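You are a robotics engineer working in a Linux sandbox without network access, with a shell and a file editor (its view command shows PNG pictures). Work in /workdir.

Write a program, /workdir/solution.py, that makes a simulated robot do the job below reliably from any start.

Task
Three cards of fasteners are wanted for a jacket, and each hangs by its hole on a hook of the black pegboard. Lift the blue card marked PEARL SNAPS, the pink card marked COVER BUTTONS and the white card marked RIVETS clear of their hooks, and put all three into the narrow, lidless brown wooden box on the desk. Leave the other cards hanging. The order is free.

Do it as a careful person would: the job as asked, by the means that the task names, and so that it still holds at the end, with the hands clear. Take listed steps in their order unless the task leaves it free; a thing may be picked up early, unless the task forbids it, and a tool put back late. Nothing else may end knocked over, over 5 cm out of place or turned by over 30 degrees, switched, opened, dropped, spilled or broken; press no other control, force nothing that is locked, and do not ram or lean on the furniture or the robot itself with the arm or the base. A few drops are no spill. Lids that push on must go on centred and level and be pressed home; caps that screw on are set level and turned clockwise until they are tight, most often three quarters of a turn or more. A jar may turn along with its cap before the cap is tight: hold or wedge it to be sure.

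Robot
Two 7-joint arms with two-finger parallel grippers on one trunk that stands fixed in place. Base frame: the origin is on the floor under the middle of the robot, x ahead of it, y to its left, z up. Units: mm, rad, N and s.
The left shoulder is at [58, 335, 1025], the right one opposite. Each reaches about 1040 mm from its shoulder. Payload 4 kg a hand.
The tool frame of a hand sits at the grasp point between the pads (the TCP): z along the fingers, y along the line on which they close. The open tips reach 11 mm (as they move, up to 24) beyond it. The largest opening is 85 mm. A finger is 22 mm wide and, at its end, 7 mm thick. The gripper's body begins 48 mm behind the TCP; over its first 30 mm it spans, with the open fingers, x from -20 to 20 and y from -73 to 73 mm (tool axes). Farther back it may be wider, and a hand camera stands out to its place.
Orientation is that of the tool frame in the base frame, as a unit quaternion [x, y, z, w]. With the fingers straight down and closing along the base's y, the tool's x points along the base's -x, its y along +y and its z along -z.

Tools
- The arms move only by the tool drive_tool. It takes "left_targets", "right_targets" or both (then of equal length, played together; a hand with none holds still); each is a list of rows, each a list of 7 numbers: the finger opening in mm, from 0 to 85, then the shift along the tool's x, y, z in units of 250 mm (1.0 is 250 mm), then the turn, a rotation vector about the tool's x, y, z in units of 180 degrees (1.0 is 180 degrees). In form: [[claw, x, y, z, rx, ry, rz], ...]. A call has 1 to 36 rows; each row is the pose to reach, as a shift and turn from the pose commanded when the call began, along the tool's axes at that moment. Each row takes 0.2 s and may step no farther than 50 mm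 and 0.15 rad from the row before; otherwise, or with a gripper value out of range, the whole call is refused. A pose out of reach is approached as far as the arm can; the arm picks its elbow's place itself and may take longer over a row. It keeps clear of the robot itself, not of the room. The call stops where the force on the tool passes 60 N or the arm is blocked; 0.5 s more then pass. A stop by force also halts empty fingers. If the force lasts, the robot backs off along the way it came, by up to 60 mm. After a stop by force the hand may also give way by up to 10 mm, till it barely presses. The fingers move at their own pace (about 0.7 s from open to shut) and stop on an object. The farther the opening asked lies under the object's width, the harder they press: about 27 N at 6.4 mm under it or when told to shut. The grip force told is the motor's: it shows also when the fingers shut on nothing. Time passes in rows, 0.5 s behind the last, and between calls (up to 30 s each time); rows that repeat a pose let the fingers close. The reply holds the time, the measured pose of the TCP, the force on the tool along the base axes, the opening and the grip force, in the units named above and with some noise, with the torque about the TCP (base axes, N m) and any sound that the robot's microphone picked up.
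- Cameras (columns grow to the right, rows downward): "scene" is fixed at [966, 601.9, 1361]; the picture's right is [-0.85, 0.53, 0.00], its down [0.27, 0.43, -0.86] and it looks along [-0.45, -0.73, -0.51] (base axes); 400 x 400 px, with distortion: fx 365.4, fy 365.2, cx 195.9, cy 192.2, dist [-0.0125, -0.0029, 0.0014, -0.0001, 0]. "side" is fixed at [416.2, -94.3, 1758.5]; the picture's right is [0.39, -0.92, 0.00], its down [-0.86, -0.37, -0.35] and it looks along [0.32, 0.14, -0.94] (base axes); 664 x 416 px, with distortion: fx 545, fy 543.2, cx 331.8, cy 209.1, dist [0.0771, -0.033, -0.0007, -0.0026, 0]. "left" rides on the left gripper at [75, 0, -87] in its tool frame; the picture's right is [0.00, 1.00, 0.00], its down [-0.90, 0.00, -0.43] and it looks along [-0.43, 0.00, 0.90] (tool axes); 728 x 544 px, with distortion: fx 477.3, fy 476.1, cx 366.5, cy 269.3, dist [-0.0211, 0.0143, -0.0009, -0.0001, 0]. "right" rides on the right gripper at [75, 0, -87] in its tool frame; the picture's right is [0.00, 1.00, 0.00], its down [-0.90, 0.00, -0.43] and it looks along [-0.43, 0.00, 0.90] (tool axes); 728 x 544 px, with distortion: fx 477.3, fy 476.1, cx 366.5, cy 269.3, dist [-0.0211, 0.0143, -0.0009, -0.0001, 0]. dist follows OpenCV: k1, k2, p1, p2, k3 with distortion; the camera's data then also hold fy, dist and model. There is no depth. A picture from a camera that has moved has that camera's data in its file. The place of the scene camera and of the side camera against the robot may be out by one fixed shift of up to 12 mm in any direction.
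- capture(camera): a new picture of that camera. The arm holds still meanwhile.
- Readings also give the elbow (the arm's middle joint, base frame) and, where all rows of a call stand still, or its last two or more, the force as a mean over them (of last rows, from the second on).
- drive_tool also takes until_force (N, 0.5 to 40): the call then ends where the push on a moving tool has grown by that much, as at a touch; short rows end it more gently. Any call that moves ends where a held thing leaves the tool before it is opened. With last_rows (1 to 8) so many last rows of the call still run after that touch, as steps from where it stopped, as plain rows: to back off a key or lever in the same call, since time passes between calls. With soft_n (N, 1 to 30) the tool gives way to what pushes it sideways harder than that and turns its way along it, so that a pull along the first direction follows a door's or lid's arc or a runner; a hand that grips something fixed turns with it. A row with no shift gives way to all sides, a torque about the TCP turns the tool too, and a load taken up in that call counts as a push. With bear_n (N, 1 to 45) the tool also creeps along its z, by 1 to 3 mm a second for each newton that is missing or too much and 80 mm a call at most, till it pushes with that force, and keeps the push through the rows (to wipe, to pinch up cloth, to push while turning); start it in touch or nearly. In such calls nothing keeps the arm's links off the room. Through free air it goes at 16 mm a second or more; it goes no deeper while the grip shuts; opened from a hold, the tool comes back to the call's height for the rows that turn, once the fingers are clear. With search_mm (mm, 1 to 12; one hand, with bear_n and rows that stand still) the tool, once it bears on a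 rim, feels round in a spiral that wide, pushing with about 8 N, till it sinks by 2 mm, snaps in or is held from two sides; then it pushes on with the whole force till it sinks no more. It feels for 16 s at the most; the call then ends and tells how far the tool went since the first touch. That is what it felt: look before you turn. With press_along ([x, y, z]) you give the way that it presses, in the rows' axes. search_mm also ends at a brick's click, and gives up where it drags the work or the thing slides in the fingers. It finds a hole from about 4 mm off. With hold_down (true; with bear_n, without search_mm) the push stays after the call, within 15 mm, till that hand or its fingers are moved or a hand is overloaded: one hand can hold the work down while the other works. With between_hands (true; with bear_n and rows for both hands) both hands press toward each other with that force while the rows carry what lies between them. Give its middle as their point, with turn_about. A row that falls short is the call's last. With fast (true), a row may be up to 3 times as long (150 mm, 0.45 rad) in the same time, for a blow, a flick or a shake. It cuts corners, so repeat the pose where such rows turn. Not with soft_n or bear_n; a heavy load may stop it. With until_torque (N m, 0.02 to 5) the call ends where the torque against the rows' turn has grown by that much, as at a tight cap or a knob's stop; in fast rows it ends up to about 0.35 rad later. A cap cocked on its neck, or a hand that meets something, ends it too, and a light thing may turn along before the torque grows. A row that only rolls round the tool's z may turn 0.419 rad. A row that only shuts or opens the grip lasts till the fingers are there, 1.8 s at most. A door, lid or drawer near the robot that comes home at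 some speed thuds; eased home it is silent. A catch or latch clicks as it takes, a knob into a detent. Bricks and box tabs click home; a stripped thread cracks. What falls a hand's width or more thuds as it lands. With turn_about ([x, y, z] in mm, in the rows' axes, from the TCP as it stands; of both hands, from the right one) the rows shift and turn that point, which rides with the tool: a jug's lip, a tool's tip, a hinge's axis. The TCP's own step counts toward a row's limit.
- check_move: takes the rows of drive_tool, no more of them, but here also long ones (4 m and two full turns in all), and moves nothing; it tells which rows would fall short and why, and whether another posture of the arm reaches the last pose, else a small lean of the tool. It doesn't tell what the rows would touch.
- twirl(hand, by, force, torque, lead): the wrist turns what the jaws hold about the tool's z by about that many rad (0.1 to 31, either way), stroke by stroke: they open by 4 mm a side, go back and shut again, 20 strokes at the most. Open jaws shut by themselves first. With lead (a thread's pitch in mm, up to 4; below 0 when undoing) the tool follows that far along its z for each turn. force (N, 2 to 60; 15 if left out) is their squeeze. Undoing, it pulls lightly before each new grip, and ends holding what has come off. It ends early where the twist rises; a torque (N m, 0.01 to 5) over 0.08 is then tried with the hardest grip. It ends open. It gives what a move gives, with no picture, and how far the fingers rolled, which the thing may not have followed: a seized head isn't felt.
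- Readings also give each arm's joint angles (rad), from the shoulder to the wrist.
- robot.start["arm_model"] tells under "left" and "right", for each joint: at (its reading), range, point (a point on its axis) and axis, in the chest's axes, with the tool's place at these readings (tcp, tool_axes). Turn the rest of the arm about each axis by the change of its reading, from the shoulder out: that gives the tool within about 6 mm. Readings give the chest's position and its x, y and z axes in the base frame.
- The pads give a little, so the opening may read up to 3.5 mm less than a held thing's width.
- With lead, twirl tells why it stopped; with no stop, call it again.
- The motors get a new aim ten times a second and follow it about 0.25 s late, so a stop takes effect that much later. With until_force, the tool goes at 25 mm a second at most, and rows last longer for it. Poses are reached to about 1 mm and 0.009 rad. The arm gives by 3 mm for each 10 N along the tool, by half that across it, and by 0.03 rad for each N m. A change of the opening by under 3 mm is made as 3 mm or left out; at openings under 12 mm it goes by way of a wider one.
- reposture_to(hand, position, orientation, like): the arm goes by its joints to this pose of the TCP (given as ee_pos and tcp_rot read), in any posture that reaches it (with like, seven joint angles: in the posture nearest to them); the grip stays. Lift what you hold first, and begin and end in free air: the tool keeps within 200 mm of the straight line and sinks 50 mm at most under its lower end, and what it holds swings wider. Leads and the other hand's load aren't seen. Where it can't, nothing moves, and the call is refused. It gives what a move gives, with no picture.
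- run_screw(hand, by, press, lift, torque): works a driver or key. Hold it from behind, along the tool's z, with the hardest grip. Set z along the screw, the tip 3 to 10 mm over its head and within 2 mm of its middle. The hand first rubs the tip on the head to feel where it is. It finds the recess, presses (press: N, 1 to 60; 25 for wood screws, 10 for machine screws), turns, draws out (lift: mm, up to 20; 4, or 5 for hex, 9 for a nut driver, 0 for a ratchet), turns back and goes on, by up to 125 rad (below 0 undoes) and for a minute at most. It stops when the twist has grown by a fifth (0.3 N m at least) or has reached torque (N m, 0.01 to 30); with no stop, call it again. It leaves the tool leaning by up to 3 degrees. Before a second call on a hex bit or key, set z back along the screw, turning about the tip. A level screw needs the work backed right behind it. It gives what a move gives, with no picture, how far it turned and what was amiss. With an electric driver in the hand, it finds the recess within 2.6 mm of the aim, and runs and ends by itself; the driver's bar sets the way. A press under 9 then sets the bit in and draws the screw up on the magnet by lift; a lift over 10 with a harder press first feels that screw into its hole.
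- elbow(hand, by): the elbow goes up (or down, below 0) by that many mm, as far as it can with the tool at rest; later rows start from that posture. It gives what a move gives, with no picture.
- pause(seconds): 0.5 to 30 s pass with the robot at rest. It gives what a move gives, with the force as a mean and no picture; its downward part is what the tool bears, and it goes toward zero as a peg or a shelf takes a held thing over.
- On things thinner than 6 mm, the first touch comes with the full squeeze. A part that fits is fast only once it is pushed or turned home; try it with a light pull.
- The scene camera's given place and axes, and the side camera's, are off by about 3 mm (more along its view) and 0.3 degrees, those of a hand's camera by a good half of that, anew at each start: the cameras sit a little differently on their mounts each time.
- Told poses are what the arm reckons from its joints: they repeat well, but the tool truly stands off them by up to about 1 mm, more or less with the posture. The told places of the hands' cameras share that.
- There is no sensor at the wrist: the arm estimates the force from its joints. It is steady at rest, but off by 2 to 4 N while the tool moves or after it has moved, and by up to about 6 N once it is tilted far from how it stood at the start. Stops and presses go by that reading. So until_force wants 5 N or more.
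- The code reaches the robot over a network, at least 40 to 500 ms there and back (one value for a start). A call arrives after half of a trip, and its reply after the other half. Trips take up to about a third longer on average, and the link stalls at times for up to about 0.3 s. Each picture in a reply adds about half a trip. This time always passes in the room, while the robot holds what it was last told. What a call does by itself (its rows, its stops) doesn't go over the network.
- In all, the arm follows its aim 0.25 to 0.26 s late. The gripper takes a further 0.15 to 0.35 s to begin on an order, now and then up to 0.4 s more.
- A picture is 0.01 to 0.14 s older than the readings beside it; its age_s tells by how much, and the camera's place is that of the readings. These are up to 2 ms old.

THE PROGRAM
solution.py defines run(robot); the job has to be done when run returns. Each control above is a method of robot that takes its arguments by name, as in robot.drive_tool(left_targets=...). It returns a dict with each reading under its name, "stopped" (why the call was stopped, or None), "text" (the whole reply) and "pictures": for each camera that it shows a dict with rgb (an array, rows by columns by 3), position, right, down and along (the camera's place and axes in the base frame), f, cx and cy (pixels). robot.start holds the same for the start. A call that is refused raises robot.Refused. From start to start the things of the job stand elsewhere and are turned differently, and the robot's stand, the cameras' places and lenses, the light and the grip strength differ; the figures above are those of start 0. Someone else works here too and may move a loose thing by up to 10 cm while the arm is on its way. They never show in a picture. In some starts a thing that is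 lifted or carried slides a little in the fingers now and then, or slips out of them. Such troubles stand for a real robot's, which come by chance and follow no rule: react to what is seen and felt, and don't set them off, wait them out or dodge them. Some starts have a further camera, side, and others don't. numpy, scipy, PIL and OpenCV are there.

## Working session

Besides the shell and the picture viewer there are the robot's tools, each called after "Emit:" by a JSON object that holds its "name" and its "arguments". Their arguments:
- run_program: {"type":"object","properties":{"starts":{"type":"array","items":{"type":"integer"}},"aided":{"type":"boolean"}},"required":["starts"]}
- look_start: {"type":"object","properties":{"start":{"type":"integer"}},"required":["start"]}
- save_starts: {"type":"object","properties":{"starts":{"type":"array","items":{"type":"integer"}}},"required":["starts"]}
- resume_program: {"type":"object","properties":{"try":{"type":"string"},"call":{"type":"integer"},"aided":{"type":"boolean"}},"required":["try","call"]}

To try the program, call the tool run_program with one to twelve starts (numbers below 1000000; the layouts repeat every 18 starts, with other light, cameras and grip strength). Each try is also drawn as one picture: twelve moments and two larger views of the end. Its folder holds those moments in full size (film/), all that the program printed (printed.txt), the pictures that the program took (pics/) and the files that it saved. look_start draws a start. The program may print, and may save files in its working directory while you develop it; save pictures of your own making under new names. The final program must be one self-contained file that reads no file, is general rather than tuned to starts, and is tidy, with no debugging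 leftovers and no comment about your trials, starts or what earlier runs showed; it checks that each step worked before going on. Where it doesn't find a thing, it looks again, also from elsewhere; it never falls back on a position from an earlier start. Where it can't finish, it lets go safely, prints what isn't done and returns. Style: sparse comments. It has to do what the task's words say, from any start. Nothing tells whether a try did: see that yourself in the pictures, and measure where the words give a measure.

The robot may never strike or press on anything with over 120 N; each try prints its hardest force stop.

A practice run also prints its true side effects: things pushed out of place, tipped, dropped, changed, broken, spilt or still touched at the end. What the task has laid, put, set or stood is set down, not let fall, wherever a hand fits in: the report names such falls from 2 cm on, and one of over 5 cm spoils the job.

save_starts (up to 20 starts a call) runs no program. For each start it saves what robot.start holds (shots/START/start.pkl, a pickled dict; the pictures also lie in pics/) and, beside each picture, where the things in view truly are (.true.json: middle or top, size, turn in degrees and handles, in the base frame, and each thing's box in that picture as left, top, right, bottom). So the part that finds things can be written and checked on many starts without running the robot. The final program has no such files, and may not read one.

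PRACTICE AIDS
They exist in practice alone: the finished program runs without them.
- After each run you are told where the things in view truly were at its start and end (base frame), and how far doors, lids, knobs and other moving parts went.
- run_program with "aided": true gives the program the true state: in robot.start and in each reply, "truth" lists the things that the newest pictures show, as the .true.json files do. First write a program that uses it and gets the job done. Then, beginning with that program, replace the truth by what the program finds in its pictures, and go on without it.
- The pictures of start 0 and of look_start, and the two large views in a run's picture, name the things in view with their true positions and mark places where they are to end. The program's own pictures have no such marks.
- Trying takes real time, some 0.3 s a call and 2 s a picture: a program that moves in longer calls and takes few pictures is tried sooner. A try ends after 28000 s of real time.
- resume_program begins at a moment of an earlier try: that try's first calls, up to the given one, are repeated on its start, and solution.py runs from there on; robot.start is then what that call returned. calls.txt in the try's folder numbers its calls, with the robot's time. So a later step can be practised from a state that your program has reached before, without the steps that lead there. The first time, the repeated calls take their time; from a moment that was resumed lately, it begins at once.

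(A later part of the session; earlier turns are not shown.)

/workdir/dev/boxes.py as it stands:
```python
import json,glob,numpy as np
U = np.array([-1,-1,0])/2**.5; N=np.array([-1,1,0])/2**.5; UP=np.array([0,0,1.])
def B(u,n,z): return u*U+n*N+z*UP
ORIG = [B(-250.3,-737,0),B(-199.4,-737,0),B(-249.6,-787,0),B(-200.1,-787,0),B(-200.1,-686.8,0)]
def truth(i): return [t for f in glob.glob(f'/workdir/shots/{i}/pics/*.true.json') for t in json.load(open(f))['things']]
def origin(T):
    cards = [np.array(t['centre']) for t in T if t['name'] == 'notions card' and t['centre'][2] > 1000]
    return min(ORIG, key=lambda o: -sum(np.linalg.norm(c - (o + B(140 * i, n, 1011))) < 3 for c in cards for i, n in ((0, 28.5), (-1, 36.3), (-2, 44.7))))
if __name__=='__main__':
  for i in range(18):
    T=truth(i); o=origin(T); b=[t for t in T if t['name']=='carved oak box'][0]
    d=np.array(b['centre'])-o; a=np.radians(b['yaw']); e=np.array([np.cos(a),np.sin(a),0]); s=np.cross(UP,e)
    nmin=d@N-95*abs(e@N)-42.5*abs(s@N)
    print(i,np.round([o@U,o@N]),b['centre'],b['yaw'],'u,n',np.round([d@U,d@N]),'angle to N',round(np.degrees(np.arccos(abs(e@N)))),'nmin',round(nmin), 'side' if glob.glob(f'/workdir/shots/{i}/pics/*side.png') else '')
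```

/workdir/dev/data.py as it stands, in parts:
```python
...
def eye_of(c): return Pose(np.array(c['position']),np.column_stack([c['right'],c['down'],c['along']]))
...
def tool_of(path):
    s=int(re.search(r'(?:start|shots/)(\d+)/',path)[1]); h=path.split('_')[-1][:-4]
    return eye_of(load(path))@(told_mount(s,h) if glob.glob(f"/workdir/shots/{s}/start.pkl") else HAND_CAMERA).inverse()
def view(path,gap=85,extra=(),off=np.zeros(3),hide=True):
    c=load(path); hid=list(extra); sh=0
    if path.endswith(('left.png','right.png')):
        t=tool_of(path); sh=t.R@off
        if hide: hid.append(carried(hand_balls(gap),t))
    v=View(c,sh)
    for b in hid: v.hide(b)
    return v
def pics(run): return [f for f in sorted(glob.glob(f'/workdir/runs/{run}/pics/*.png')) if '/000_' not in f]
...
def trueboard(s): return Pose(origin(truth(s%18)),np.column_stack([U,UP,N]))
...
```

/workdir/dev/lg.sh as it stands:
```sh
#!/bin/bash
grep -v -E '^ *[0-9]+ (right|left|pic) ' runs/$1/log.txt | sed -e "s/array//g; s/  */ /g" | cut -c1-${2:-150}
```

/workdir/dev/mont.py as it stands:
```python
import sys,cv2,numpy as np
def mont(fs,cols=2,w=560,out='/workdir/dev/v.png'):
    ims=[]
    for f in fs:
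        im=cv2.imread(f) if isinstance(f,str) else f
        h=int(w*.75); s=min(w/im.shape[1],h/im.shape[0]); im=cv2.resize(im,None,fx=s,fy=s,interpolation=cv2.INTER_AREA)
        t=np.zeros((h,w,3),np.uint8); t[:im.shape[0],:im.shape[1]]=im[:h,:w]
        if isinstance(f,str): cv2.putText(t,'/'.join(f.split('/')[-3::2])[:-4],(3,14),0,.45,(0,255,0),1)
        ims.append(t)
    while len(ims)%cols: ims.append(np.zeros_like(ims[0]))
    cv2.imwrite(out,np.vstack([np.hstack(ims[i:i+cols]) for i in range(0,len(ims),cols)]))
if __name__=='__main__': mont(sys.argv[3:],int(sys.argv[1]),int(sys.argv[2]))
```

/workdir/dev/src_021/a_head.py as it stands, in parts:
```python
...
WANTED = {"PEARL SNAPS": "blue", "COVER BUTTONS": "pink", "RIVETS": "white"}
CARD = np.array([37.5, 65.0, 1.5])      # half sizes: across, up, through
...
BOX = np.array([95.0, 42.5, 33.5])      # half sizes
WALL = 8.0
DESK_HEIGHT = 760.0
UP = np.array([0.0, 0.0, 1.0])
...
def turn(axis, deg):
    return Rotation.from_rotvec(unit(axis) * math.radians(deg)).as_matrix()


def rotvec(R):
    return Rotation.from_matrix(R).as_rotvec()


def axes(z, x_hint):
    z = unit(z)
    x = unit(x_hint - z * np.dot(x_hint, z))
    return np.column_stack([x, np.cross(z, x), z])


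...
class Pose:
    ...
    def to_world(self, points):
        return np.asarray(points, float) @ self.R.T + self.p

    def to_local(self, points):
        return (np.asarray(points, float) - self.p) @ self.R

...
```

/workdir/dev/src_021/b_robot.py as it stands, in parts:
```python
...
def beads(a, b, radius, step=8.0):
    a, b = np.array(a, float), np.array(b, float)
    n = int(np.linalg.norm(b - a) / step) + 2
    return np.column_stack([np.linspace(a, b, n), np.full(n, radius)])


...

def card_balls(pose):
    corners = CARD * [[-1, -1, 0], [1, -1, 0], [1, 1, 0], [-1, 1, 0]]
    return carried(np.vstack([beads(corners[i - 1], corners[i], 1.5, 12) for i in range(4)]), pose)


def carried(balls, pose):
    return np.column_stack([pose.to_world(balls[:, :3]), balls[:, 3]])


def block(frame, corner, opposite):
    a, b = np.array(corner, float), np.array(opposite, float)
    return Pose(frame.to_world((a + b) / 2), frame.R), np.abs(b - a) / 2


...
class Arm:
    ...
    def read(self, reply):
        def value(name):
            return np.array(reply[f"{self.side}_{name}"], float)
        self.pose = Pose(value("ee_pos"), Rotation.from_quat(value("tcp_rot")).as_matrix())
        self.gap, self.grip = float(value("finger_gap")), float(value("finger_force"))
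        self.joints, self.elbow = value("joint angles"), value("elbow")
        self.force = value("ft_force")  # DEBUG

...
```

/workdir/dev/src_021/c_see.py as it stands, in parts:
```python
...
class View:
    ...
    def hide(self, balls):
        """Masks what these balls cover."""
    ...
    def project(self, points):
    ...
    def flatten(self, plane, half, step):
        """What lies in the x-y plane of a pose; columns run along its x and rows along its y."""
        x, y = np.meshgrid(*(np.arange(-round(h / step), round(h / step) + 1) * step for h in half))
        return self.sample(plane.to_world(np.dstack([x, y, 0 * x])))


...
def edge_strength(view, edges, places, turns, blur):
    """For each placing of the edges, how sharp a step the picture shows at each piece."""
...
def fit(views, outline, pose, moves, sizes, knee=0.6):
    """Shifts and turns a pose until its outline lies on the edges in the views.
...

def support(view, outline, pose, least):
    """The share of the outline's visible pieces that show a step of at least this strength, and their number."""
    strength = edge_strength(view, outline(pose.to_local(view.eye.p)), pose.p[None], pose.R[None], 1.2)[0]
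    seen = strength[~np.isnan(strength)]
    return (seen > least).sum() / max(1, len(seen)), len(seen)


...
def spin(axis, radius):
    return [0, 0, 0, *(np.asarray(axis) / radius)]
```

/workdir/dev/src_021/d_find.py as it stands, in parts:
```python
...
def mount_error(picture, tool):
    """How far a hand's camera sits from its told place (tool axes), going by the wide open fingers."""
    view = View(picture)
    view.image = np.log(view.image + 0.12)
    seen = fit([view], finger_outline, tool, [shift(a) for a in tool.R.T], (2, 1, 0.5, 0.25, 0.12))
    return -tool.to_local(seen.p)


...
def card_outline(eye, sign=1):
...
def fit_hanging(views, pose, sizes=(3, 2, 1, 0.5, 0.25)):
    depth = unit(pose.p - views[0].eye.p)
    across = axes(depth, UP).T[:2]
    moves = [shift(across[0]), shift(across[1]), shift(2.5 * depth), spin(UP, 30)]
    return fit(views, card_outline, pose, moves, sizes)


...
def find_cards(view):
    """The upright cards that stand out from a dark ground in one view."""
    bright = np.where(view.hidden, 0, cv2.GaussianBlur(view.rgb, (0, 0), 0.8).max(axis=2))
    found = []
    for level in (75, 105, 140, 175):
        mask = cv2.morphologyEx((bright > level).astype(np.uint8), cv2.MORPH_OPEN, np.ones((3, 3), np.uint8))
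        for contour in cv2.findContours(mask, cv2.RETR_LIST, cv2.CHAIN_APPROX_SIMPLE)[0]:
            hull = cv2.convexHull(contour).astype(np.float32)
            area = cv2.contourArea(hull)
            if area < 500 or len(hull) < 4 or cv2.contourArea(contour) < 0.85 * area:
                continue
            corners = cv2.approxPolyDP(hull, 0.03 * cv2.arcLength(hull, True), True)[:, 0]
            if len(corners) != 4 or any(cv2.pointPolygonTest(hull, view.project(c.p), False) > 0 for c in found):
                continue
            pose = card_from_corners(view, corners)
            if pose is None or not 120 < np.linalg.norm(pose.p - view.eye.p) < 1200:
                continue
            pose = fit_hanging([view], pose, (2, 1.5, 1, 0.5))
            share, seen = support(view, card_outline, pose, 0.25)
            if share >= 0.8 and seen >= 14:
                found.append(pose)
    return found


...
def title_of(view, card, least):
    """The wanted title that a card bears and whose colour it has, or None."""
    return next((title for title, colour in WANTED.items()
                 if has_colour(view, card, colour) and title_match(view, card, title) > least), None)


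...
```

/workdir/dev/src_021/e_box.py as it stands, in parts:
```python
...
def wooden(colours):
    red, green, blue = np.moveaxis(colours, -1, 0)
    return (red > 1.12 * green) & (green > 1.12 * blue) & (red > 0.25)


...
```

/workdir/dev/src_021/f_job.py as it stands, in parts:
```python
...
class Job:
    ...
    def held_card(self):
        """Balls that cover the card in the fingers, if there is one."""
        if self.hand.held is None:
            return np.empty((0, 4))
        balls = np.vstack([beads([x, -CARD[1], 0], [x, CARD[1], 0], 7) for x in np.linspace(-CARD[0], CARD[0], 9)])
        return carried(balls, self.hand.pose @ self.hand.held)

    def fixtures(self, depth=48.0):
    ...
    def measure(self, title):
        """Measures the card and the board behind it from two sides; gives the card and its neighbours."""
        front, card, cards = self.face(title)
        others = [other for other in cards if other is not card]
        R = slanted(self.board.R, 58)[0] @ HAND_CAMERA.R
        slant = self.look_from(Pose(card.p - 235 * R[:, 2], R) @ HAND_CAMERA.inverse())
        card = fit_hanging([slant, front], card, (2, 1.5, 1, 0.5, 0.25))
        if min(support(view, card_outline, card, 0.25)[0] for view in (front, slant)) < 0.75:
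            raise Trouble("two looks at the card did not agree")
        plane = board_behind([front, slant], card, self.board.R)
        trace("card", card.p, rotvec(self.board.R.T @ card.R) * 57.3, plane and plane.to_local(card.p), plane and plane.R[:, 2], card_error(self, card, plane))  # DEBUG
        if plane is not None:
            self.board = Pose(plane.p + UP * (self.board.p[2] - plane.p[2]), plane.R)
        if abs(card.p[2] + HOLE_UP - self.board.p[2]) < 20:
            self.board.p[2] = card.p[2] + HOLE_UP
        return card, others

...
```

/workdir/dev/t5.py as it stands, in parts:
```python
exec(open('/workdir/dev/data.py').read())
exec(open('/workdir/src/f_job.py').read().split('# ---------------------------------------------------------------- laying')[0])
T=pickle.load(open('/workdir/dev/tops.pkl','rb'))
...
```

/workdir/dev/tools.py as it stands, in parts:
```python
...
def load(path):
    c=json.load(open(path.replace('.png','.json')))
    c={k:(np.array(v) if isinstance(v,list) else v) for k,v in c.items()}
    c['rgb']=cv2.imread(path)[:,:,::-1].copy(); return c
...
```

```bash
cd /workdir && for r in 024_start500 025_start501 025_start502 025_start505 025_start506 025_start511 025_start514; do echo $r; dev/lg.sh $r 330 | grep -E 'HACK|trouble' | cut -c1-90; tail -1 runs/$r/truth.jsonl | python3 -c "
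import json,sys
for t in json.load(sys.stdin)['truth']:
    if t['name']=='notions card' and t['centre'][2]<845: print('   ',t['centre'],t['yaw'],t['tilt'],t['foot_top_z'])"; done; python3 dev/mont.py 3 560 $(for r in 024_start500 025_start501 025_start502 025_start505 025_start506 025_start511 025_start514; do ls runs/$r/pics/*_right.png | tail -2 | head -1; done)
```

```text
024_start500
 10 HACK drop at [-274.44 -30.66 199.75] box [-266.41 -266.32 237.72]
 10 trouble the hand did not get where it should
 14 HACK drop at [ -94.04 -110.92 215.64] box [-125.09 -266.81 239.69]
 14 trouble the hand did not get where it should
 22 HACK drop at [ 15.38 66.59 250.36] box [ 16.45 -267.23 239.63]
 22 trouble the wooden box was not found
    [691.0, -38.0, 818.0] 80.0 57 [768.0, 869.0]
    [760.0, -132.0, 828.0] -47.0 90 [827.0, 830.0]
    [738.0, -103.0, 831.0] -33.0 90 [830.0, 833.0]
025_start501
 10 HACK drop at [-290.37 -110.81 227.05] box [-300.27 -266.43 178.7 ]
 10 trouble the hand did not get where it should
 13 HACK drop at [-147.3 -144.13 196.06] box [-159.02 -267.12 177.49]
 13 trouble the hand did not get where it should
 17 HACK drop at [ -13.6 -162.33 179.99] box [ -19.85 -267.54 178.07]
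 17 trouble the hand did not get where it should
    [738.0, 55.0, 795.0] 2.0 58 [760.0, 831.0]
    [768.0, -58.0, 801.0] -86.0 90 [768.0, 834.0]
    [742.0, -54.0, 800.0] -86.0 90 [768.0, 833.0]
025_start502
 13 HACK drop at [-264.51 -103.37 155.74] box [-281.03 -266.11 192.32]
 13 trouble the hand did not get where it should
 16 HACK drop at [-126.71 -41.96 303.64] box [-141.41 -266.83 192.51]
 16 trouble the hand did not get where it should
 20 HACK drop at [ 9.88 -113.83 251.18] box [ -3.66 -267.17 193.73]
 20 trouble the hand did not get where it should
    [827.0, -43.0, 828.0] -26.0 90 [827.0, 830.0]
    [620.0, 50.0, 761.0] -44.0 90 [760.0, 763.0]
    [662.0, 106.0, 764.0] -60.0 88 [760.0, 769.0]
025_start505
 16 HACK drop at [-267.96 -19.54 197.48] box [-262.79 -266.89 162.99]
 16 trouble the hand did not get where it should
 18 HACK drop at [-135.3 -21.45 166.5 ] box [-121.8 -267.49 167.7 ]
 18 trouble the hand did not get where it should
 23 HACK drop at [ 19.04 -17.51 210.04] box [ 17.75 -268.09 164.98]
 23 trouble the hand did not get where it should
    [850.0, -65.0, 761.0] 59.0 90 [760.0, 763.0]
    [871.0, -43.0, 764.0] 130.0 90 [763.0, 766.0]
    [752.0, -96.0, 819.0] 54.0 59 [768.0, 871.0]
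025_start506
 11 HACK drop at [-294.29 -68.12 212.88] box [-283.99 -266.25 147.02]
 11 trouble the hand did not get where it should
 14 HACK drop at [-145.26 -160.47 155.51] box [-145.39 -266.86 153.32]
 14 trouble the hand did not get where it should
 18 HACK drop at [ -4.83 -167.61 144.03] box [ -4.47 -267.35 149.2 ]
 18 trouble the hand did not get where it should
    [774.0, 51.0, 761.0] 52.0 90 [760.0, 763.0]
    [837.0, -61.0, 785.0] -41.0 90 [768.0, 803.0]
    [833.0, -66.0, 789.0] -41.0 90 [771.0, 806.0]
025_start511
 15 trouble two looks at the card did not agree
 19 HACK drop at [-154.35 -137.17 173.95] box [-149.59 -268.32 143.75]
 19 trouble the hand did not get where it should
 22 HACK drop at [ -17.15 -101.77 220.94] box [ -7.47 -269.12 141.9 ]
 22 trouble the hand did not get where it should
    [752.0, -26.0, 817.0] -60.0 117 [768.0, 866.0]
    [642.0, 39.0, 761.0] 2.0 90 [760.0, 763.0]
025_start514
 16 HACK drop at [-274.37 -47.24 229.07] box [-269.89 -266.48 88.99]
 16 trouble the hand did not get where it should
 20 HACK drop at [-147.03 -13.08 219.92] box [-130.75 -266.78 89.62]
 20 trouble the hand did not get where it should
 24 HACK drop at [ 8.36 -164.36 94.42] box [ 8.42 -267.15 88.49]
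 24 trouble the hand did not get where it should
    [712.0, -14.0, 761.0] -2.0 90 [760.0, 763.0]
    [714.0, 70.0, 766.0] 169.0 90 [763.0, 769.0]
    [800.0, -114.0, 785.0] -45.0 90 [768.0, 803.0]
```

View /workdir/dev/v.png

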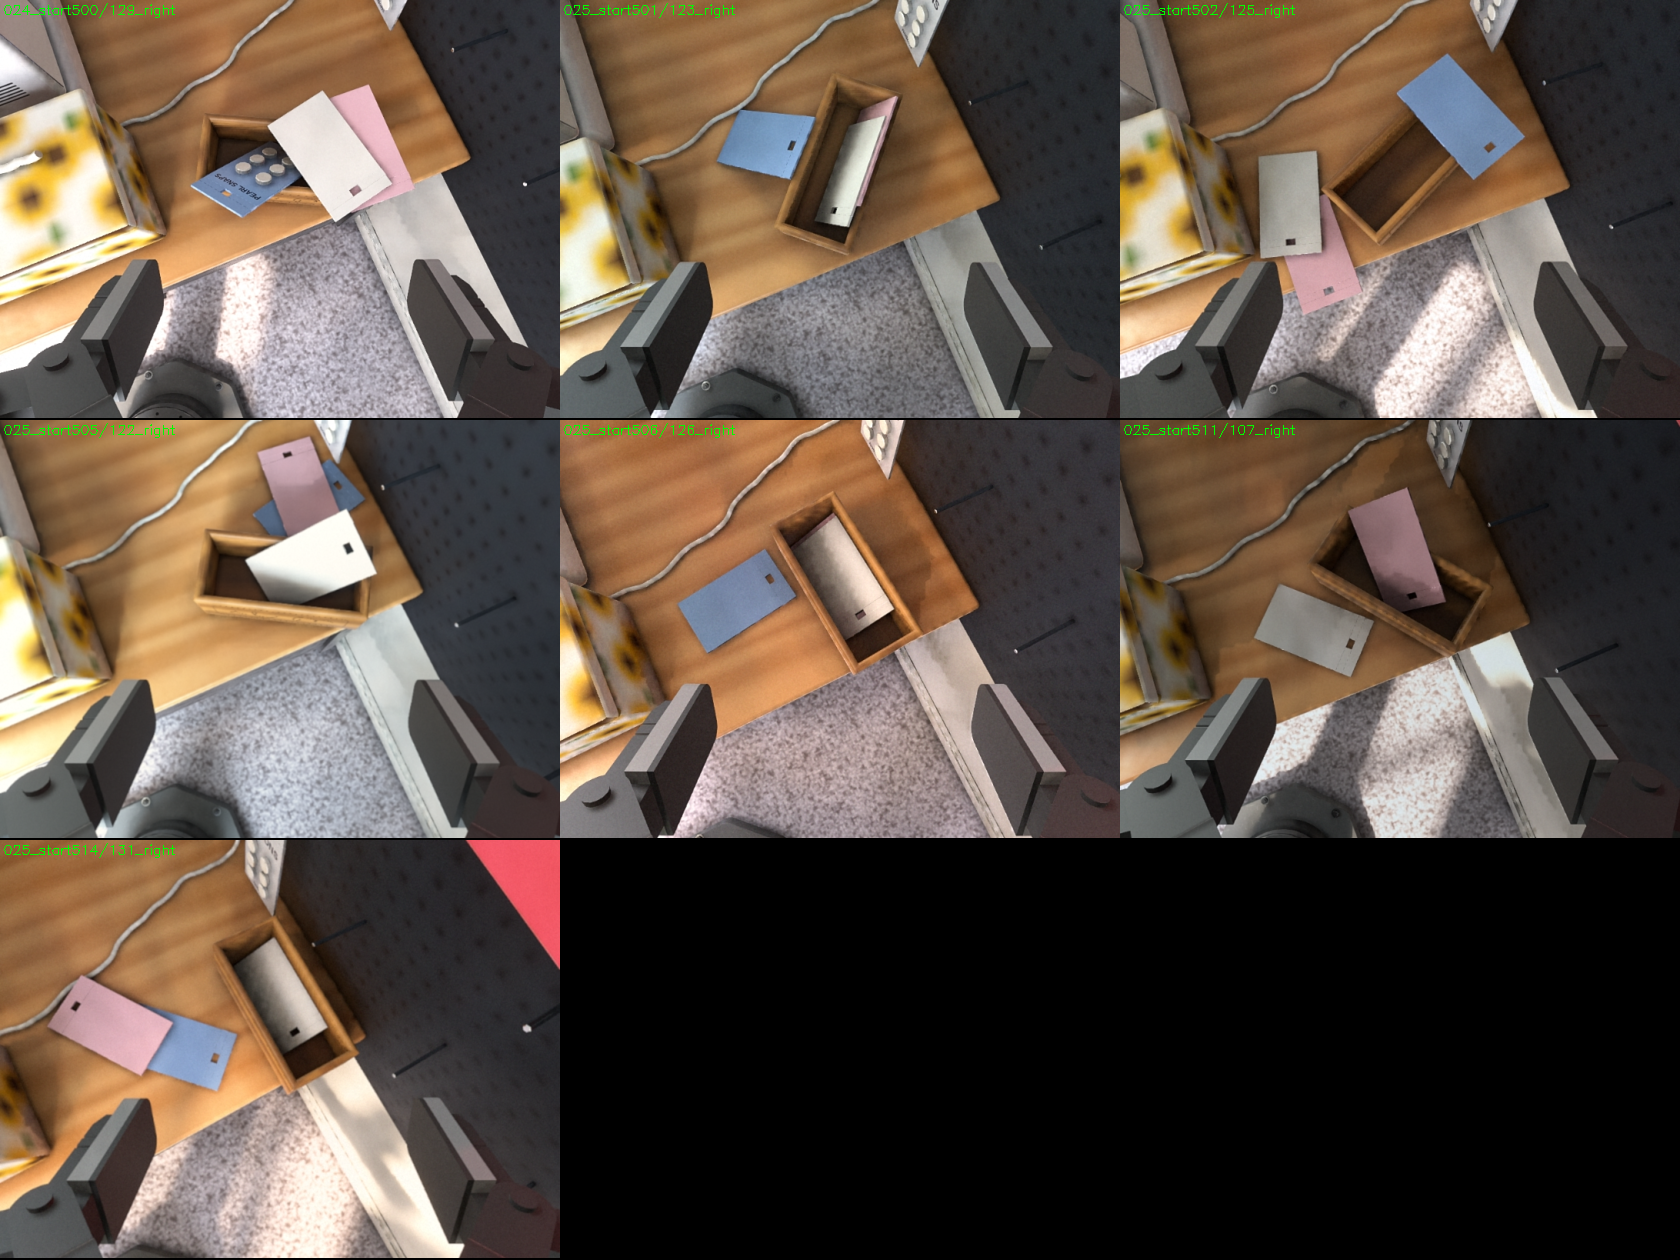

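```bash
cd /workdir && dev/lg.sh 025_start511 220 | head -12; ls runs/025_start511/pics/*.png | xargs -n1 basename | tr '\n' ' '; python3 dev/mont.py 2 728 $(ls runs/025_start511/pics/*_right.png | sed -n 3,4p)
```

```text
 5 survey 3 [None, 'RIVETS', 'COVER BUTTONS'] [ 828.42 -143.07 1063.41] [-0.71 0.7 0. ]
 6 box guess [731.99 -40.43 793.5 ] 0.57
 8 box True [729.49 -40.19 793.5 ] 0.66 ('err', ([-1.12, -0.63, -0.71]))
 11 face PEARL SNAPS 3 ['RIVETS', 'COVER BUTTONS', 'PEARL SNAPS']
 15 face PEARL SNAPS 3 ['COVER BUTTONS', 'PEARL SNAPS', None]
 15 trouble two looks at the card did not agree
 16 TRUE PEARL SNAPS [ -4.58 -270.41 143.86] {'name': 'carved oak box', 'centre': [729.0, -39.0, 793.0], 'size': [190.0, 85.0, 67.0], 'yaw': 83.0, 'tilt': 0, 'foot_top_z': [760.0, 827.0]}
 17 face COVER BUTTONS 3 ['RIVETS', 'COVER BUTTONS', 'PEARL SNAPS']
 17 card [ 700.84 -220.33 1011.82] [ 0. -0.16 0. ] [-0.27 0. 39. ] [-0.72 0.7 0. ] ('err', ([-0.36, 0.82, -0.83]))
 17 pinch 44 [0.69 2.77 5.03 5.5 5.5 5.5 5.5 5.5 5.5 5.5 ]
 18 held [-26.98 0. 23.83] [-0. -0. 3.49] ('true', ([-26.91, 0.19, 22.2 ]))
 18 unmoved? 0.86 0.84
000_left.png 000_right.png 000_scene.png 000_side.png 006_left.png 014_left.png 015_right.png 022_right.png 024_right.png 027_right.png 033_left.png 034_right.png 038_left.png 039_right.png 045_right.png 047_right.png 059_left.png 070_left.png 071_right.png 074_left.png 075_right.png 081_right.png 084_right.png 095_left.png 106_left.png 107_right.png 110_left.png 111_right.png 
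```

View /workdir/dev/v.png

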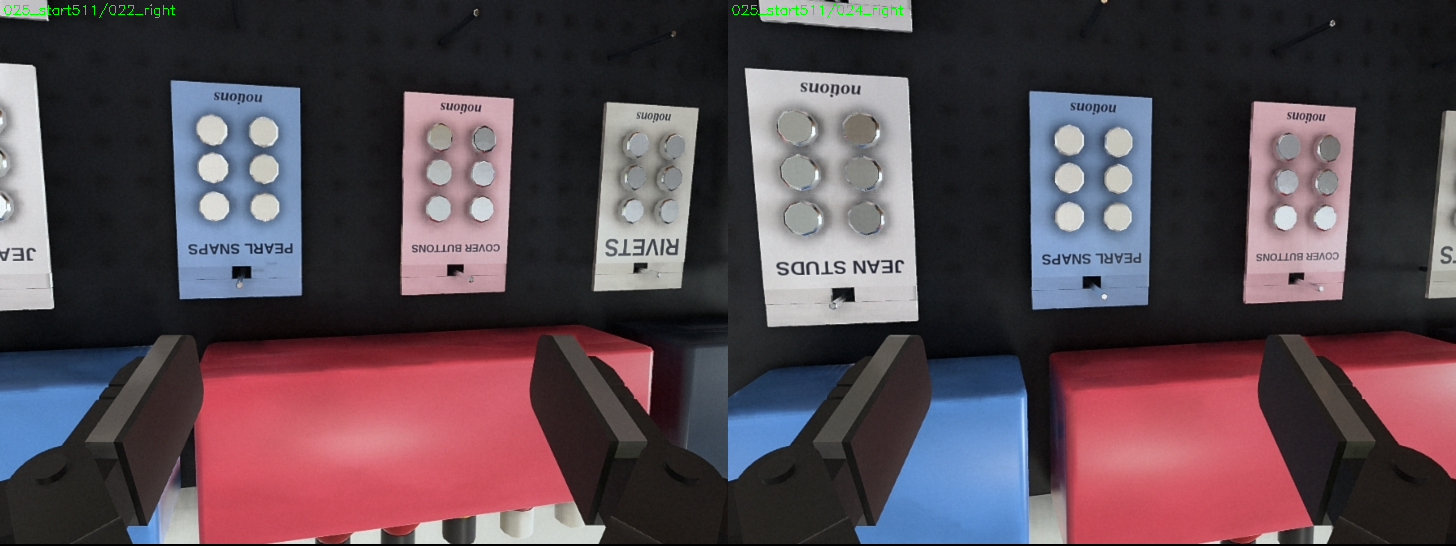

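```bash
cd /workdir && cat > dev/e15.py <<'EOF'
from data import *
r='/workdir/runs/025_start511/pics/'
err=np.median([mount_error(load(r+f),tool_of(r+f)) for f in ('000_right.png','015_right.png','022_right.png')],axis=0); print(err)
front,slant=[view(r+f,off=err) for f in ('024_right.png','027_right.png')]
cards=find_cards(front); true=np.array([607,-324,1011.])
Bd=trueboard(511)
for c in cards: print(Bd.to_local(c.p),np.degrees(rotvec(Bd.R.T@c.R)),title_of(front,c,.5))
card=min(cards,key=lambda c:np.linalg.norm(c.p-true))
f=fit_hanging([slant,front],card,(2,1.5,1,.5,.25)); print(Bd.to_local(f.p),np.degrees(rotvec(Bd.R.T@f.R)),[support(v,card_outline,f,.25) for v in (front,slant)])
ims=[]
for v in (front,slant):
    im=v.rgb[:,:,::-1].copy()
    for p,col in ((card,(0,0,255)),(f,(0,255,0))):
        cv2.polylines(im,[v.project(p.to_world(CARD*[[-1,-1,0],[1,-1,0],[1,1,0],[-1,1,0]])).round().astype(np.int32)],True,col,1)
    ims.append(im)
cv2.imwrite('/workdir/dev/v.png',np.hstack(ims))
EOF
cd dev && python3 e15.py
```

```text
[-1.1  0.1 -1.1]
[-139.3 1012.    35.8] [ 0.  -0.3  0. ] COVER BUTTONS
[   1.2 1011.2   29. ] [ 0. -1.  0.] PEARL SNAPS
[ 141.3 1011.8   44.4] [ 0.  -0.1  0. ] None
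[   1.2 1011.5   29. ] [ 0. -1.  0.] [(np.float64(1.0), 20), (np.float64(0.9), 20)]
```

View /workdir/dev/v.png

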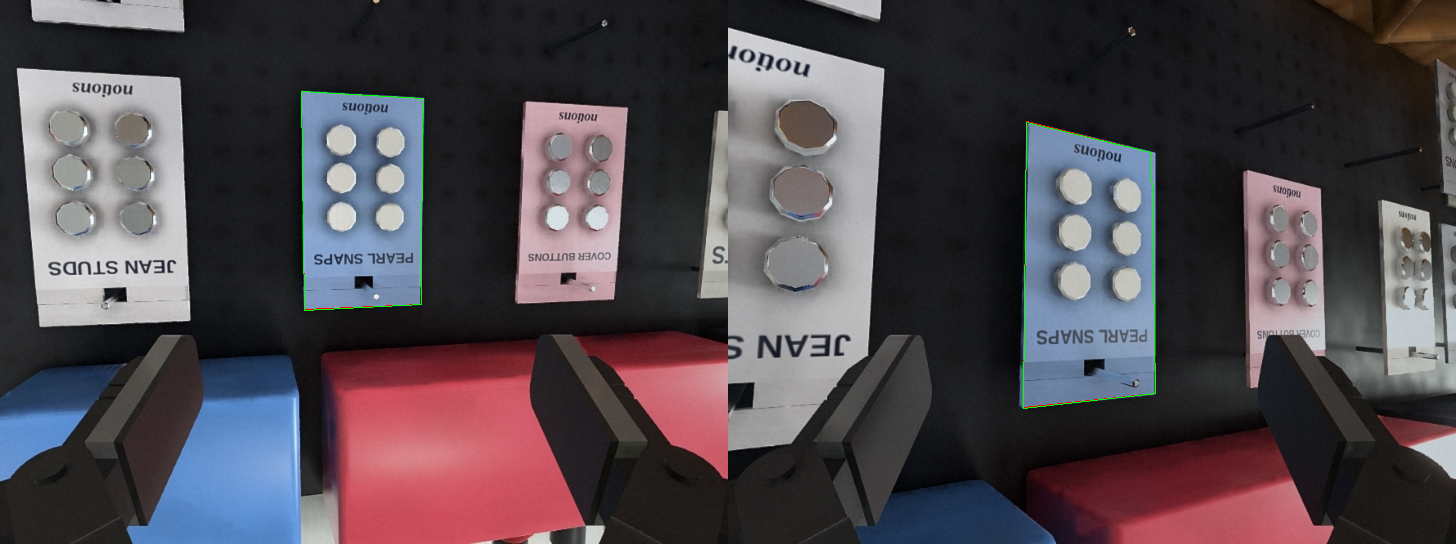

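Emit:
{"name": "save_starts", "arguments": {"starts": [511]}}

```text
shots/511: start.pkl, pics/000_scene.true.json, pics/000_right.true.json, pics/000_left.true.json, pics/000_side.true.json
```

```bash
cd /workdir/dev && sed -i 's/^ims=\[\]/for v in (front,slant):\n    for blur in (1.2,2): print(blur,np.round(100*edge_strength(v,card_outline(f.to_local(v.eye.p)),f.p[None],f.R[None],blur)[0]).astype(int))\nims=[]/' e15.py && python3 e15.py; nproc
```

```text
[-1.4  0.6 -0.2]
[-140. 1012.   35.] [ 0.  -0.3  0. ] COVER BUTTONS
[   0.5 1011.1   28.2] [ 0. -1.  0.] PEARL SNAPS
[ 140.6 1011.7   43.6] [ 0.  -0.1  0. ] None
[   0.7 1011.1   28.1] [ 0. -0.  0.] [(np.float64(1.0), 20), (np.float64(0.65), 20)]
1.2 [ 70  85  88  90  84  55  84  90  97 103 111  93  92  90  94  92  78  83  87  86]
2 [ 94  95  96  95  92  81  95  97 104 107 112  96  93  94  95  93  84  87  90  90]
1.2 [ 0 20 62 84 85 20  1  0  4 20 50 71 90 92 92 88 73 72 75 76]
2 [ 40  73  87  95 100  65  50  26  60  79  96  81  91  96  94  89  76  73  73  74]
2
```

```bash
cd /workdir/dev && cat > e16.py <<'EOF'
from data import *
import os
def sup(v,p,blur):
    s=edge_strength(v,card_outline(p.to_local(v.eye.p)),p.p[None],p.R[None],blur)[0]; s=s[~np.isnan(s)]
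    return round(float((s>.25).mean()),2)
out=[]
for run in sorted(glob.glob('/workdir/runs/02[1345]_*')):
    fs=sorted(glob.glob(run+'/pics/*_right.png')); s=int(run.split('start')[1]); Bd=trueboard(s)
    for f in fs:
        c=load(f); e=eye_of(c); a=e.R[:,2]
        l=Bd.to_local(e.p)
        if not (abs(a@Bd.R[:,2]+.86)<.08 and l[2]<270 and abs(l[1]-1030)<45): continue
        v=view(f); cs=find_cards(v)
        ray=[np.linalg.norm(np.cross(k.p-e.p,a)) for k in cs]
        if not cs or min(ray)>15: print(f[14:],'no card'); continue
        k=cs[int(np.argmin(ray))]; k2=k
        for _ in range(2):
            k2=fit([v],card_outline,k2,[spin(k.R[:,2],60)],(.5,.2)); k2=fit_hanging([v],k2,(.5,.25))
        out.append((f[14:],round(float(np.degrees(rotvec(Bd.R.T@k2.R))[2]),1),sup(v,k,1.2),sup(v,k,2),sup(v,k2,1.2)))
print(len(out),sorted(o[1] for o in out))
for o in out:
    if min(o[2:])<.95: print(o)
EOF
time python3 e16.py
```

```text
57 [-1.0, -0.9, -0.9, -0.9, -0.9, -0.9, -0.8, -0.8, -0.8, -0.7, -0.7, -0.7, -0.7, -0.7, -0.7, -0.6, -0.6, -0.6, -0.5, -0.5, -0.5, -0.5, -0.5, -0.5, -0.5, -0.5, -0.5, -0.5, -0.5, -0.4, -0.3, -0.3, -0.3, -0.3, -0.3, -0.2, -0.2, -0.2, -0.2, -0.2, -0.2, -0.2, -0.2, -0.1, 0.0, 0.0, 0.0, 0.0, 0.0, 0.0, 0.0, 0.0, 0.0, 0.0, 0.0, 0.0, 0.0]
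('021_start1000/pics/154_right.png', -0.2, 0.9, 0.95, 0.95)
('021_start1001/pics/108_right.png', -0.3, 0.9, 0.95, 0.95)
('021_start1002/pics/062_right.png', 0.0, 0.9, 1.0, 0.9)
('021_start1005/pics/067_right.png', -0.9, 0.9, 0.95, 1.0)
('021_start1006/pics/027_right.png', 0.0, 0.9, 0.95, 0.85)
('021_start1007/pics/024_right.png', 0.0, 0.9, 1.0, 0.95)
('021_start1007/pics/065_right.png', -0.7, 0.9, 1.0, 0.95)
('021_start1007/pics/106_right.png', -0.7, 0.9, 0.95, 0.95)
('021_start1008/pics/026_right.png', -0.5, 0.9, 0.95, 1.0)
('021_start1009/pics/027_right.png', 0.0, 0.9, 1.0, 0.9)
('021_start1009/pics/109_right.png', -0.8, 0.9, 1.0, 0.95)
('021_start1010/pics/107_right.png', -0.4, 0.85, 0.95, 0.95)
('021_start1011/pics/024_right.png', -0.2, 0.9, 1.0, 0.95)
('021_start1011/pics/105_right.png', -0.9, 0.9, 0.95, 1.0)
('025_start501/pics/062_right.png', 0.0, 0.95, 1.0, 0.9)
('025_start501/pics/100_right.png', 0.0, 0.9, 0.95, 0.9)
('025_start502/pics/063_right.png', 0.0, 0.95, 1.0, 0.9)
('025_start502/pics/100_right.png', -0.2, 0.9, 0.95, 0.9)
('025_start506/pics/027_right.png', 0.0, 0.95, 1.0, 0.9)
('025_start506/pics/064_right.png', 0.0, 0.9, 1.0, 0.95)
('025_start506/pics/102_right.png', 0.0, 0.9, 0.95, 0.9)
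('025_start511/pics/027_right.png', -0.5, 0.85, 0.95, 0.9)
('025_start511/pics/047_right.png', -0.3, 0.9, 0.95, 0.9)
('025_start511/pics/084_right.png', -1.0, 0.8, 0.95, 0.95)
real	1m10.394s
user	1m6.490s
sys	0m2.970s
```

```bash
cd /workdir && python3 - <<'EOF'
import re
def sub(f,a,b):
    s=open(f).read(); assert s.count(a)==1,(f,a,s.count(a)); open(f,'w').write(s.replace(a,b))
sub('src/c_see.py','def support(view, outline, pose, least):','def support(view, outline, pose, least, blur=1.2):')
sub('src/c_see.py','pose.p[None], pose.R[None], 1.2)[0]','pose.p[None], pose.R[None], blur)[0]')
sub('src/d_find.py','support(view, card_outline, pose, 0.25)','support(view, card_outline, pose, 0.25, 2)')
sub('src/f_job.py','support(view, card_outline, card, 0.25)[0]','support(view, card_outline, card, 0.25, 2)[0]')
EOF
cd dev && cat > drops.py <<'EOF'
from data import *
def cases():
    """(run, title, true card, true box, pictures) for each practice drop"""
    for run in sorted(glob.glob('/workdir/runs/02[45]_*')):
        s=int(run.split('start')[1]); fs=pics(run.split('/')[-1]); T=[json.loads(l) for l in open(run+'/truth.jsonl')]
        assert len(fs)==len(T)
        side=''.join(f.split('_')[-1][0] for f in fs); known=[]; k=0
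        ends=[m.end() for m in re.finditer('lrlr(?=rr|$)',side)]
        for title,e in zip(WANTED,ends[-3:]):
            cs=[t for t in T[e-1]['truth']+T[e-2]['truth']+T[e-3]['truth'] if t['name']=='notions card' and t['centre'][2]<845]
            new=[t for t in cs if all(np.linalg.norm(np.array(t['centre'])-q)>3 for q in known)]
            if not new: continue
            known.append(np.array(new[0]['centre']))
            b=[t for t in T[e-1]['truth'] if 'oak' in t['name']][0]
            yield s,title,new[0],Pose(np.array(b['centre'])+[0,0,.5],turn(UP,b['yaw'])),fs[e-4:e]
if __name__=='__main__':
  for s,title,t,box,fs in cases():
    o=[]
    for f in fs[:2]:
        v=view(f); c=np.nanmedian(v.flatten(Pose(np.array(t['centre']),np.eye(3)),(14,14),2).reshape(-1,3),axis=0)
        w=np.nanmedian(v.flatten(Pose(trueboard(s).to_world([-480,760,250]),np.eye(3)),(50,50),5).reshape(-1,3),axis=0)
        o+=[f'{c[0]/c[1]:.2f} {c[2]/c[1]:.2f} {c[1]:.2f} (wood {w[0]/w[1]:.2f} {w[2]/w[1]:.2f} {w[1]:.2f})']
    print(s,WANTED[title].ljust(5),t['centre'][2],' | '.join(o))
EOF
python3 drops.py 2>&1 | sort -k2,2
```

```text
500 blue  819.0 0.86 1.21 1.02 (wood 1.46 0.64 0.92) | 0.92 1.17 1.23 (wood 1.45 0.64 1.10)
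501 blue  799.0 0.80 1.25 1.27 (wood 1.49 0.62 0.83) | 0.78 1.24 1.70 (wood 1.37 0.65 1.23)
502 blue  828.0 0.85 1.23 1.30 (wood 1.55 0.59 0.86) | 0.82 1.25 1.51 (wood 1.47 0.62 1.00)
505 blue  796.0 0.78 1.30 1.07 (wood 1.36 0.65 1.11) | 0.80 1.24 1.25 (wood 1.35 0.62 1.38)
506 blue  761.0 0.90 1.22 1.24 (wood 1.58 0.60 0.98) | 0.89 1.22 1.27 (wood 1.53 0.65 1.05)
514 blue  761.0 0.81 1.29 1.48 (wood 1.42 0.63 1.05) | 0.85 1.24 1.58 (wood 1.45 0.63 1.09)
500 pink  828.0 1.25 1.06 1.78 (wood 1.44 0.64 0.98) | 1.25 1.06 1.91 (wood 1.45 0.63 1.06)
501 pink  795.0 0.81 1.25 1.17 (wood 1.47 0.61 0.79) | 0.78 1.23 1.45 (wood 1.37 0.65 1.06)
502 pink  761.0 1.35 0.98 1.35 (wood 1.55 0.59 0.82) | 1.28 1.04 1.70 (wood 1.48 0.63 1.02)
505 pink  761.0 1.29 1.08 1.10 (wood 1.35 0.65 1.21) | 1.28 1.03 1.30 (wood 1.34 0.62 1.53)
506 pink  785.0 1.54 0.65 1.07 (wood 1.57 0.60 1.01) | 1.45 1.00 0.93 (wood 1.53 0.64 1.03)
511 pink  817.0 1.30 1.04 1.20 (wood 1.43 0.64 0.78) | 1.29 1.03 1.16 (wood 1.43 0.66 0.78)
514 pink  766.0 1.23 1.09 1.49 (wood 1.42 0.63 1.00) | 1.27 1.06 1.70 (wood 1.44 0.63 1.14)
500 white 831.0 1.02 0.98 2.24 (wood 1.45 0.64 1.02) | 1.03 0.98 2.33 (wood 1.46 0.64 1.09)
501 white 801.0 1.03 0.95 1.78 (wood 1.47 0.62 0.87) | 1.00 0.94 2.08 (wood 1.36 0.65 1.14)
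502 white 764.0 1.14 0.84 1.74 (wood 1.55 0.59 0.81) | 1.01 0.95 1.66 (wood 1.48 0.62 0.95)
505 white 764.0 1.21 1.11 1.30 (wood 1.35 0.65 1.23) | 1.22 1.05 1.37 (wood 1.34 0.62 1.41)
506 white 789.0 1.44 0.78 1.08 (wood 1.58 0.60 0.98) | 1.12 0.91 1.37 (wood 1.52 0.65 1.15)
511 white 761.0 1.03 0.97 1.53 (wood 1.42 0.64 0.82) | 1.03 0.96 1.32 (wood 1.43 0.66 0.78)
514 white 785.0 1.40 0.65 1.03 (wood 1.42 0.63 1.02) | 1.09 0.91 1.13 (wood 1.44 0.63 1.15)
```

```bash
cd /workdir && cat > src/e_fallen.py <<'EOF'
# ---------------------------------------------------------------- a card that has fallen

TINTS = {"blue": (0.84, 1.24), "pink": (1.29, 1.04), "white": (1.04, 0.95)}     # red and blue against green


class Desk:
    """Views from above, laid flat on the desk: x runs to the right along the pegboard, y towards it."""

    HALF, STEP = np.array([320, 280]), 2

    def __init__(self, views, board, box):
        right, _, out = board.R.T
        middle = box.p + out * (self.HALF[1] - board.to_local(box.p)[2])
        self.top = Pose(middle + UP * (DESK_HEIGHT - middle[2]), axes(UP, right))
        self.views, self.box = views, box
        self.x, self.y = (np.arange(-half, half + 1, self.STEP) for half in self.HALF)
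        wood = np.mean([wooden(image) for image in self.images()], axis=(0, 1))
        self.edge = self.x[np.argmin(np.gradient(cv2.GaussianBlur(wood, (1, 7), 1.2).ravel()))]

    def images(self):
        return [view.flatten(self.top, self.HALF, self.STEP) for view in self.views]

    def blocks(self, card):
        """The desk, and what stands on it where the bare wood beyond the box ends."""
        for view in self.views:
            view.hide(card_cover(card))
        strip = np.array(self.images())[:, :, (self.edge - 200 < self.x) & (self.x < self.edge - 70)]
        seen, wood = (np.any(part, axis=0).sum(axis=1) for part in (~np.isnan(strip[..., 0]), wooden(strip)))
        box_end = self.top.to_local(self.box.p)[1] - np.abs(self.top.R[:, 1] @ self.box.R) @ BOX
        end = max(self.y[(wood < 0.7 * seen - 3) & (self.y < box_end - 15)], default=self.y[seen > 0][0])
        return [block(self.top, [-2000, -2000, low], [self.edge, far, high])
                for low, far, high in ((-500, 2000, 0), (0, end, 140))]

    def votes(self, image, colour):
        """1 where the image has this colour, -1 where it has another, 0 where it shows no desk."""
        tint = image[..., [0, 2]] / (image[..., [1]] + 0.01)
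        fits = (np.linalg.norm(tint - TINTS[colour], axis=-1) < 0.16) & (image[..., 1] > 0.45)
        votes = np.where(np.isnan(tint[..., 0]) | (self.x > self.edge), 0, np.where(fits, 1, -1))
        return cv2.GaussianBlur(votes.astype(np.float32), (0, 0), 2)

    def in_sight(self, points, eye):
        """Which points the box's walls don't hide from the eye."""
        points, eye = self.box.to_local(points), self.box.to_local(eye)
        below = np.maximum(BOX[2] - points[..., 2:], 0)
        to_rim = (eye - points)[..., :2] * below / (eye[2] - points[..., 2:])
        beyond = np.array([(np.abs(points[..., :2] + t * to_rim) - BOX[:2]).max(axis=-1) for t in (0, 0.5, 1)])
        return (below[..., 0] == 0) | (beyond > 0).all(axis=0) | (beyond < -WALL).all(axis=0)

    def find_card(self, colour):
        """The pose in which a card best covers this colour in all views, and how well, up to 1."""
        votes = [self.votes(image, colour) for image in self.images()]
        grid = (np.indices((9, 14, 1)).reshape(3, -1).T - [4, 6.5, 0]) * 2 * CARD / [7, 12, 1]
        signs = np.where((np.abs(grid) < CARD).all(axis=1), 1, -1)
        eyes = [self.top.to_local(view.eye.p) for view in self.views]

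        def scores(places, turns):
            points = grid @ turns.as_matrix().transpose(0, 2, 1) + places[:, None]
            total = -0.02 * np.maximum(-points[:, signs > 0, 2].min(axis=1), 0)
            for view, eye, vote in zip(self.views, eyes, votes):
                flat = (eye + (points - eye) * eye[2] / (eye[2] - points[..., 2:]))[..., :2]
                agree = signs * cv2.remap(vote, np.float32((flat + self.HALF) / self.STEP), None, cv2.INTER_LINEAR)
                total += np.where(self.in_sight(self.top.to_world(points), view.eye.p), agree, HID).mean(axis=1) / len(eyes)
            return total

        rng, n = np.random.default_rng(0), 6000
        rows, columns = np.nonzero(cv2.erode(votes[0], np.ones((7, 7))) > 0.5)
        if not len(rows):
            return None, 0.0
        spots = np.column_stack([self.x[columns], self.y[rows], 0 * rows])[rng.integers(len(rows), size=n)]
        places = spots + (eyes[0] - spots) * rng.uniform(0, 2.2 * BOX[2], (n, 1)) / eyes[0][2]
        turns = Rotation.from_euler("ZXZ", rng.random((n, 3)) ** [1, 2, 1] * [360, 80, 180], degrees=True)
        for size in np.geomspace(14, 0.4, 36):
            kept = np.argsort(-scores(places, turns))[:40]
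            kicks = rng.normal(0, size, (15, len(kept), 6)) * np.linspace(0, 1, 15)[:, None, None]
            kicks, parents = kicks.reshape(-1, 6), np.tile(kept, 15)
            places, turns = places[parents] + kicks[:, :3], Rotation.from_rotvec(kicks[:, 3:] / 45) * turns[parents]
        return self.top @ Pose(places[0], turns[0].as_matrix()), scores(places[:1], turns[:1])[0]
HID = 0.3
EOF
python3 - <<'EOF'
def sub(f,a,b):
    s=open(f).read(); assert s.count(a)==1,(f,a,s.count(a)); open(f,'w').write(s.replace(a,b))
sub('/workdir/src/b_robot.py','''def card_balls(pose):
    corners = CARD * [[-1, -1, 0], [1, -1, 0], [1, 1, 0], [-1, 1, 0]]
    return carried(np.vstack([beads(corners[i - 1], corners[i], 1.5, 12) for i in range(4)]), pose)
''','''def card_balls(pose):
    corners = CARD * [[-1, -1, 0], [1, -1, 0], [1, 1, 0], [-1, 1, 0]]
    return carried(np.vstack([beads(corners[i - 1], corners[i], 1.5, 12) for i in range(4)]), pose)


def card_cover(pose):
    strips = [beads([x, -CARD[1], 0], [x, CARD[1], 0], 7) for x in np.linspace(-CARD[0], CARD[0], 9)]
    return carried(np.vstack(strips), pose)
''')
sub('/workdir/src/f_job.py','''        if self.hand.held is None:
            return np.empty((0, 4))
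        balls = np.vstack([beads([x, -CARD[1], 0], [x, CARD[1], 0], 7) for x in np.linspace(-CARD[0], CARD[0], 9)])
        return carried(balls, self.hand.pose @ self.hand.held)
''','''        return np.empty((0, 4)) if self.hand.held is None else card_cover(self.hand.pose @ self.hand.held)
''')
EOF
cd dev && cat > e17.py <<'EOF'
from drops import *
import drops
ims=[]
for s,title,t,box,fs in cases():
    vs=[view(f) for f in (fs[1],fs[3])]; Bd=trueboard(s); t0=time.time()
    if np.linalg.norm(vs[0].eye.p-vs[1].eye.p)<90: vs[1]=view(fs[0])
    d=Desk(vs,Bd,box); card,sc=d.find_card(WANTED[title]); dt=time.time()-t0
    im=vs[0].rgb[:,:,::-1].copy()
    if card is not None:
        b=d.blocks(card); cs=card.to_world(CARD*[[-1,-1,0],[1,-1,0],[1,1,0],[-1,1,0]])
        print(s,WANTED[title],'base',round(np.linalg.norm(vs[0].eye.p-vs[1].eye.p)),'sc %.2f'%sc,'err',card.p-t['centre'],'z',round(cs[:,2].min()),round(cs[:,2].max()),t['foot_top_z'],'edge',round(Bd.to_local(d.top.to_world([d.edge,0,0]))[0]),'end',round(Bd.to_local(b[1][0].p)[2]-b[1][1][1]),'%.1f s'%dt)
        cv2.polylines(im,[vs[0].project(cs).round().astype(np.int32)],True,(0,255,0),2)
    else: print(s,title,None)
    cv2.putText(im,f'{s} {WANTED[title]}',(110,50),0,1,(0,255,0),2)
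    ims.append(cv2.resize(im[20:420,100:628],None,fx=.6,fy=.6,interpolation=cv2.INTER_AREA))
ims+=[ims[0]*0]*(-len(ims)%5)
cv2.imwrite('v.png',np.vstack([np.hstack(ims[i:i+5]) for i in range(0,len(ims),5)]))
EOF
python3 e17.py
```

```text
500 blue base 480 sc 0.53 err [-23.9   7.2   5.9] z 752 897 [768.0, 869.0] edge -189 end 468 1.8 s
500 pink base 479 sc 0.73 err [1.3 3.  0.9] z 827 831 [827.0, 830.0] edge -189 end 468 1.7 s
500 white base 478 sc 0.74 err [ 1.2  2.6 -0.3] z 827 834 [830.0, 833.0] edge -189 end 468 1.7 s
501 blue base 470 sc 0.88 err [ 0.9 -0.1  4.8] z 766 842 [760.0, 838.0] edge -192 end 444 1.6 s
501 pink base 469 sc 0.75 err [  30.5 -113.4   10.8] z 773 839 [760.0, 831.0] edge -192 end 464 1.7 s
501 white base 470 sc 0.70 err [-26.6   0.1  26.5] z 780 875 [768.0, 834.0] edge -192 end 444 1.6 s
502 blue base 445 sc 0.86 err [ 4.7 -1.2 -0.5] z 826 828 [827.0, 830.0] edge -189 end 472 1.7 s
502 pink base 445 sc 0.59 err [10.6 -1.2 15.7] z 758 796 [760.0, 763.0] edge -189 end 472 1.7 s
502 white base 445 sc 0.71 err [ 7.5 -9.6 21.6] z 758 813 [760.0, 769.0] edge -189 end 348 1.6 s
505 blue base 100 sc 0.82 err [-0.8 -0.3  1.1] z 766 829 [760.0, 832.0] edge -189 end 474 1.6 s
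505 pink base 96 sc 0.72 err [23.4 22.8  0.9] z 760 764 [760.0, 763.0] edge -189 end 474 1.5 s
505 white base 98 sc 0.87 err [-120.4  -51.5   62. ] z 792 860 [763.0, 766.0] edge -189 end 470 1.6 s
506 blue base 115 sc 0.87 err [2.1 2.5 1.5] z 762 763 [760.0, 763.0] edge -190 end 524 1.6 s
506 pink base 111 sc 0.68 err [ 12.5 -10.4  13.1] z 755 841 [768.0, 803.0] edge -190 end 216 1.6 s
506 white base 111 sc 0.73 err [13.2 -9.8  9.6] z 793 804 [771.0, 806.0] edge -190 end 216 1.6 s
511 pink base 114 sc 0.79 err [0.6 0.5 4.7] z 792 852 [768.0, 866.0] edge -190 end 504 1.7 s
511 white base 113 sc 0.88 err [-0.  -0.   4.7] z 764 767 [760.0, 763.0] edge -190 end 498 1.5 s
514 blue base 121 sc 0.87 err [ 1.3 -0.7  0.3] z 760 763 [760.0, 763.0] edge -187 end 470 1.6 s
514 pink base 122 sc 0.88 err [ 1.3 -2.1  1. ] z 762 772 [763.0, 769.0] edge -187 end 178 1.6 s
514 white base 124 sc 0.75 err [ 0.7 -5.6 15.6] z 775 826 [768.0, 803.0] edge -187 end 178 1.6 s
```

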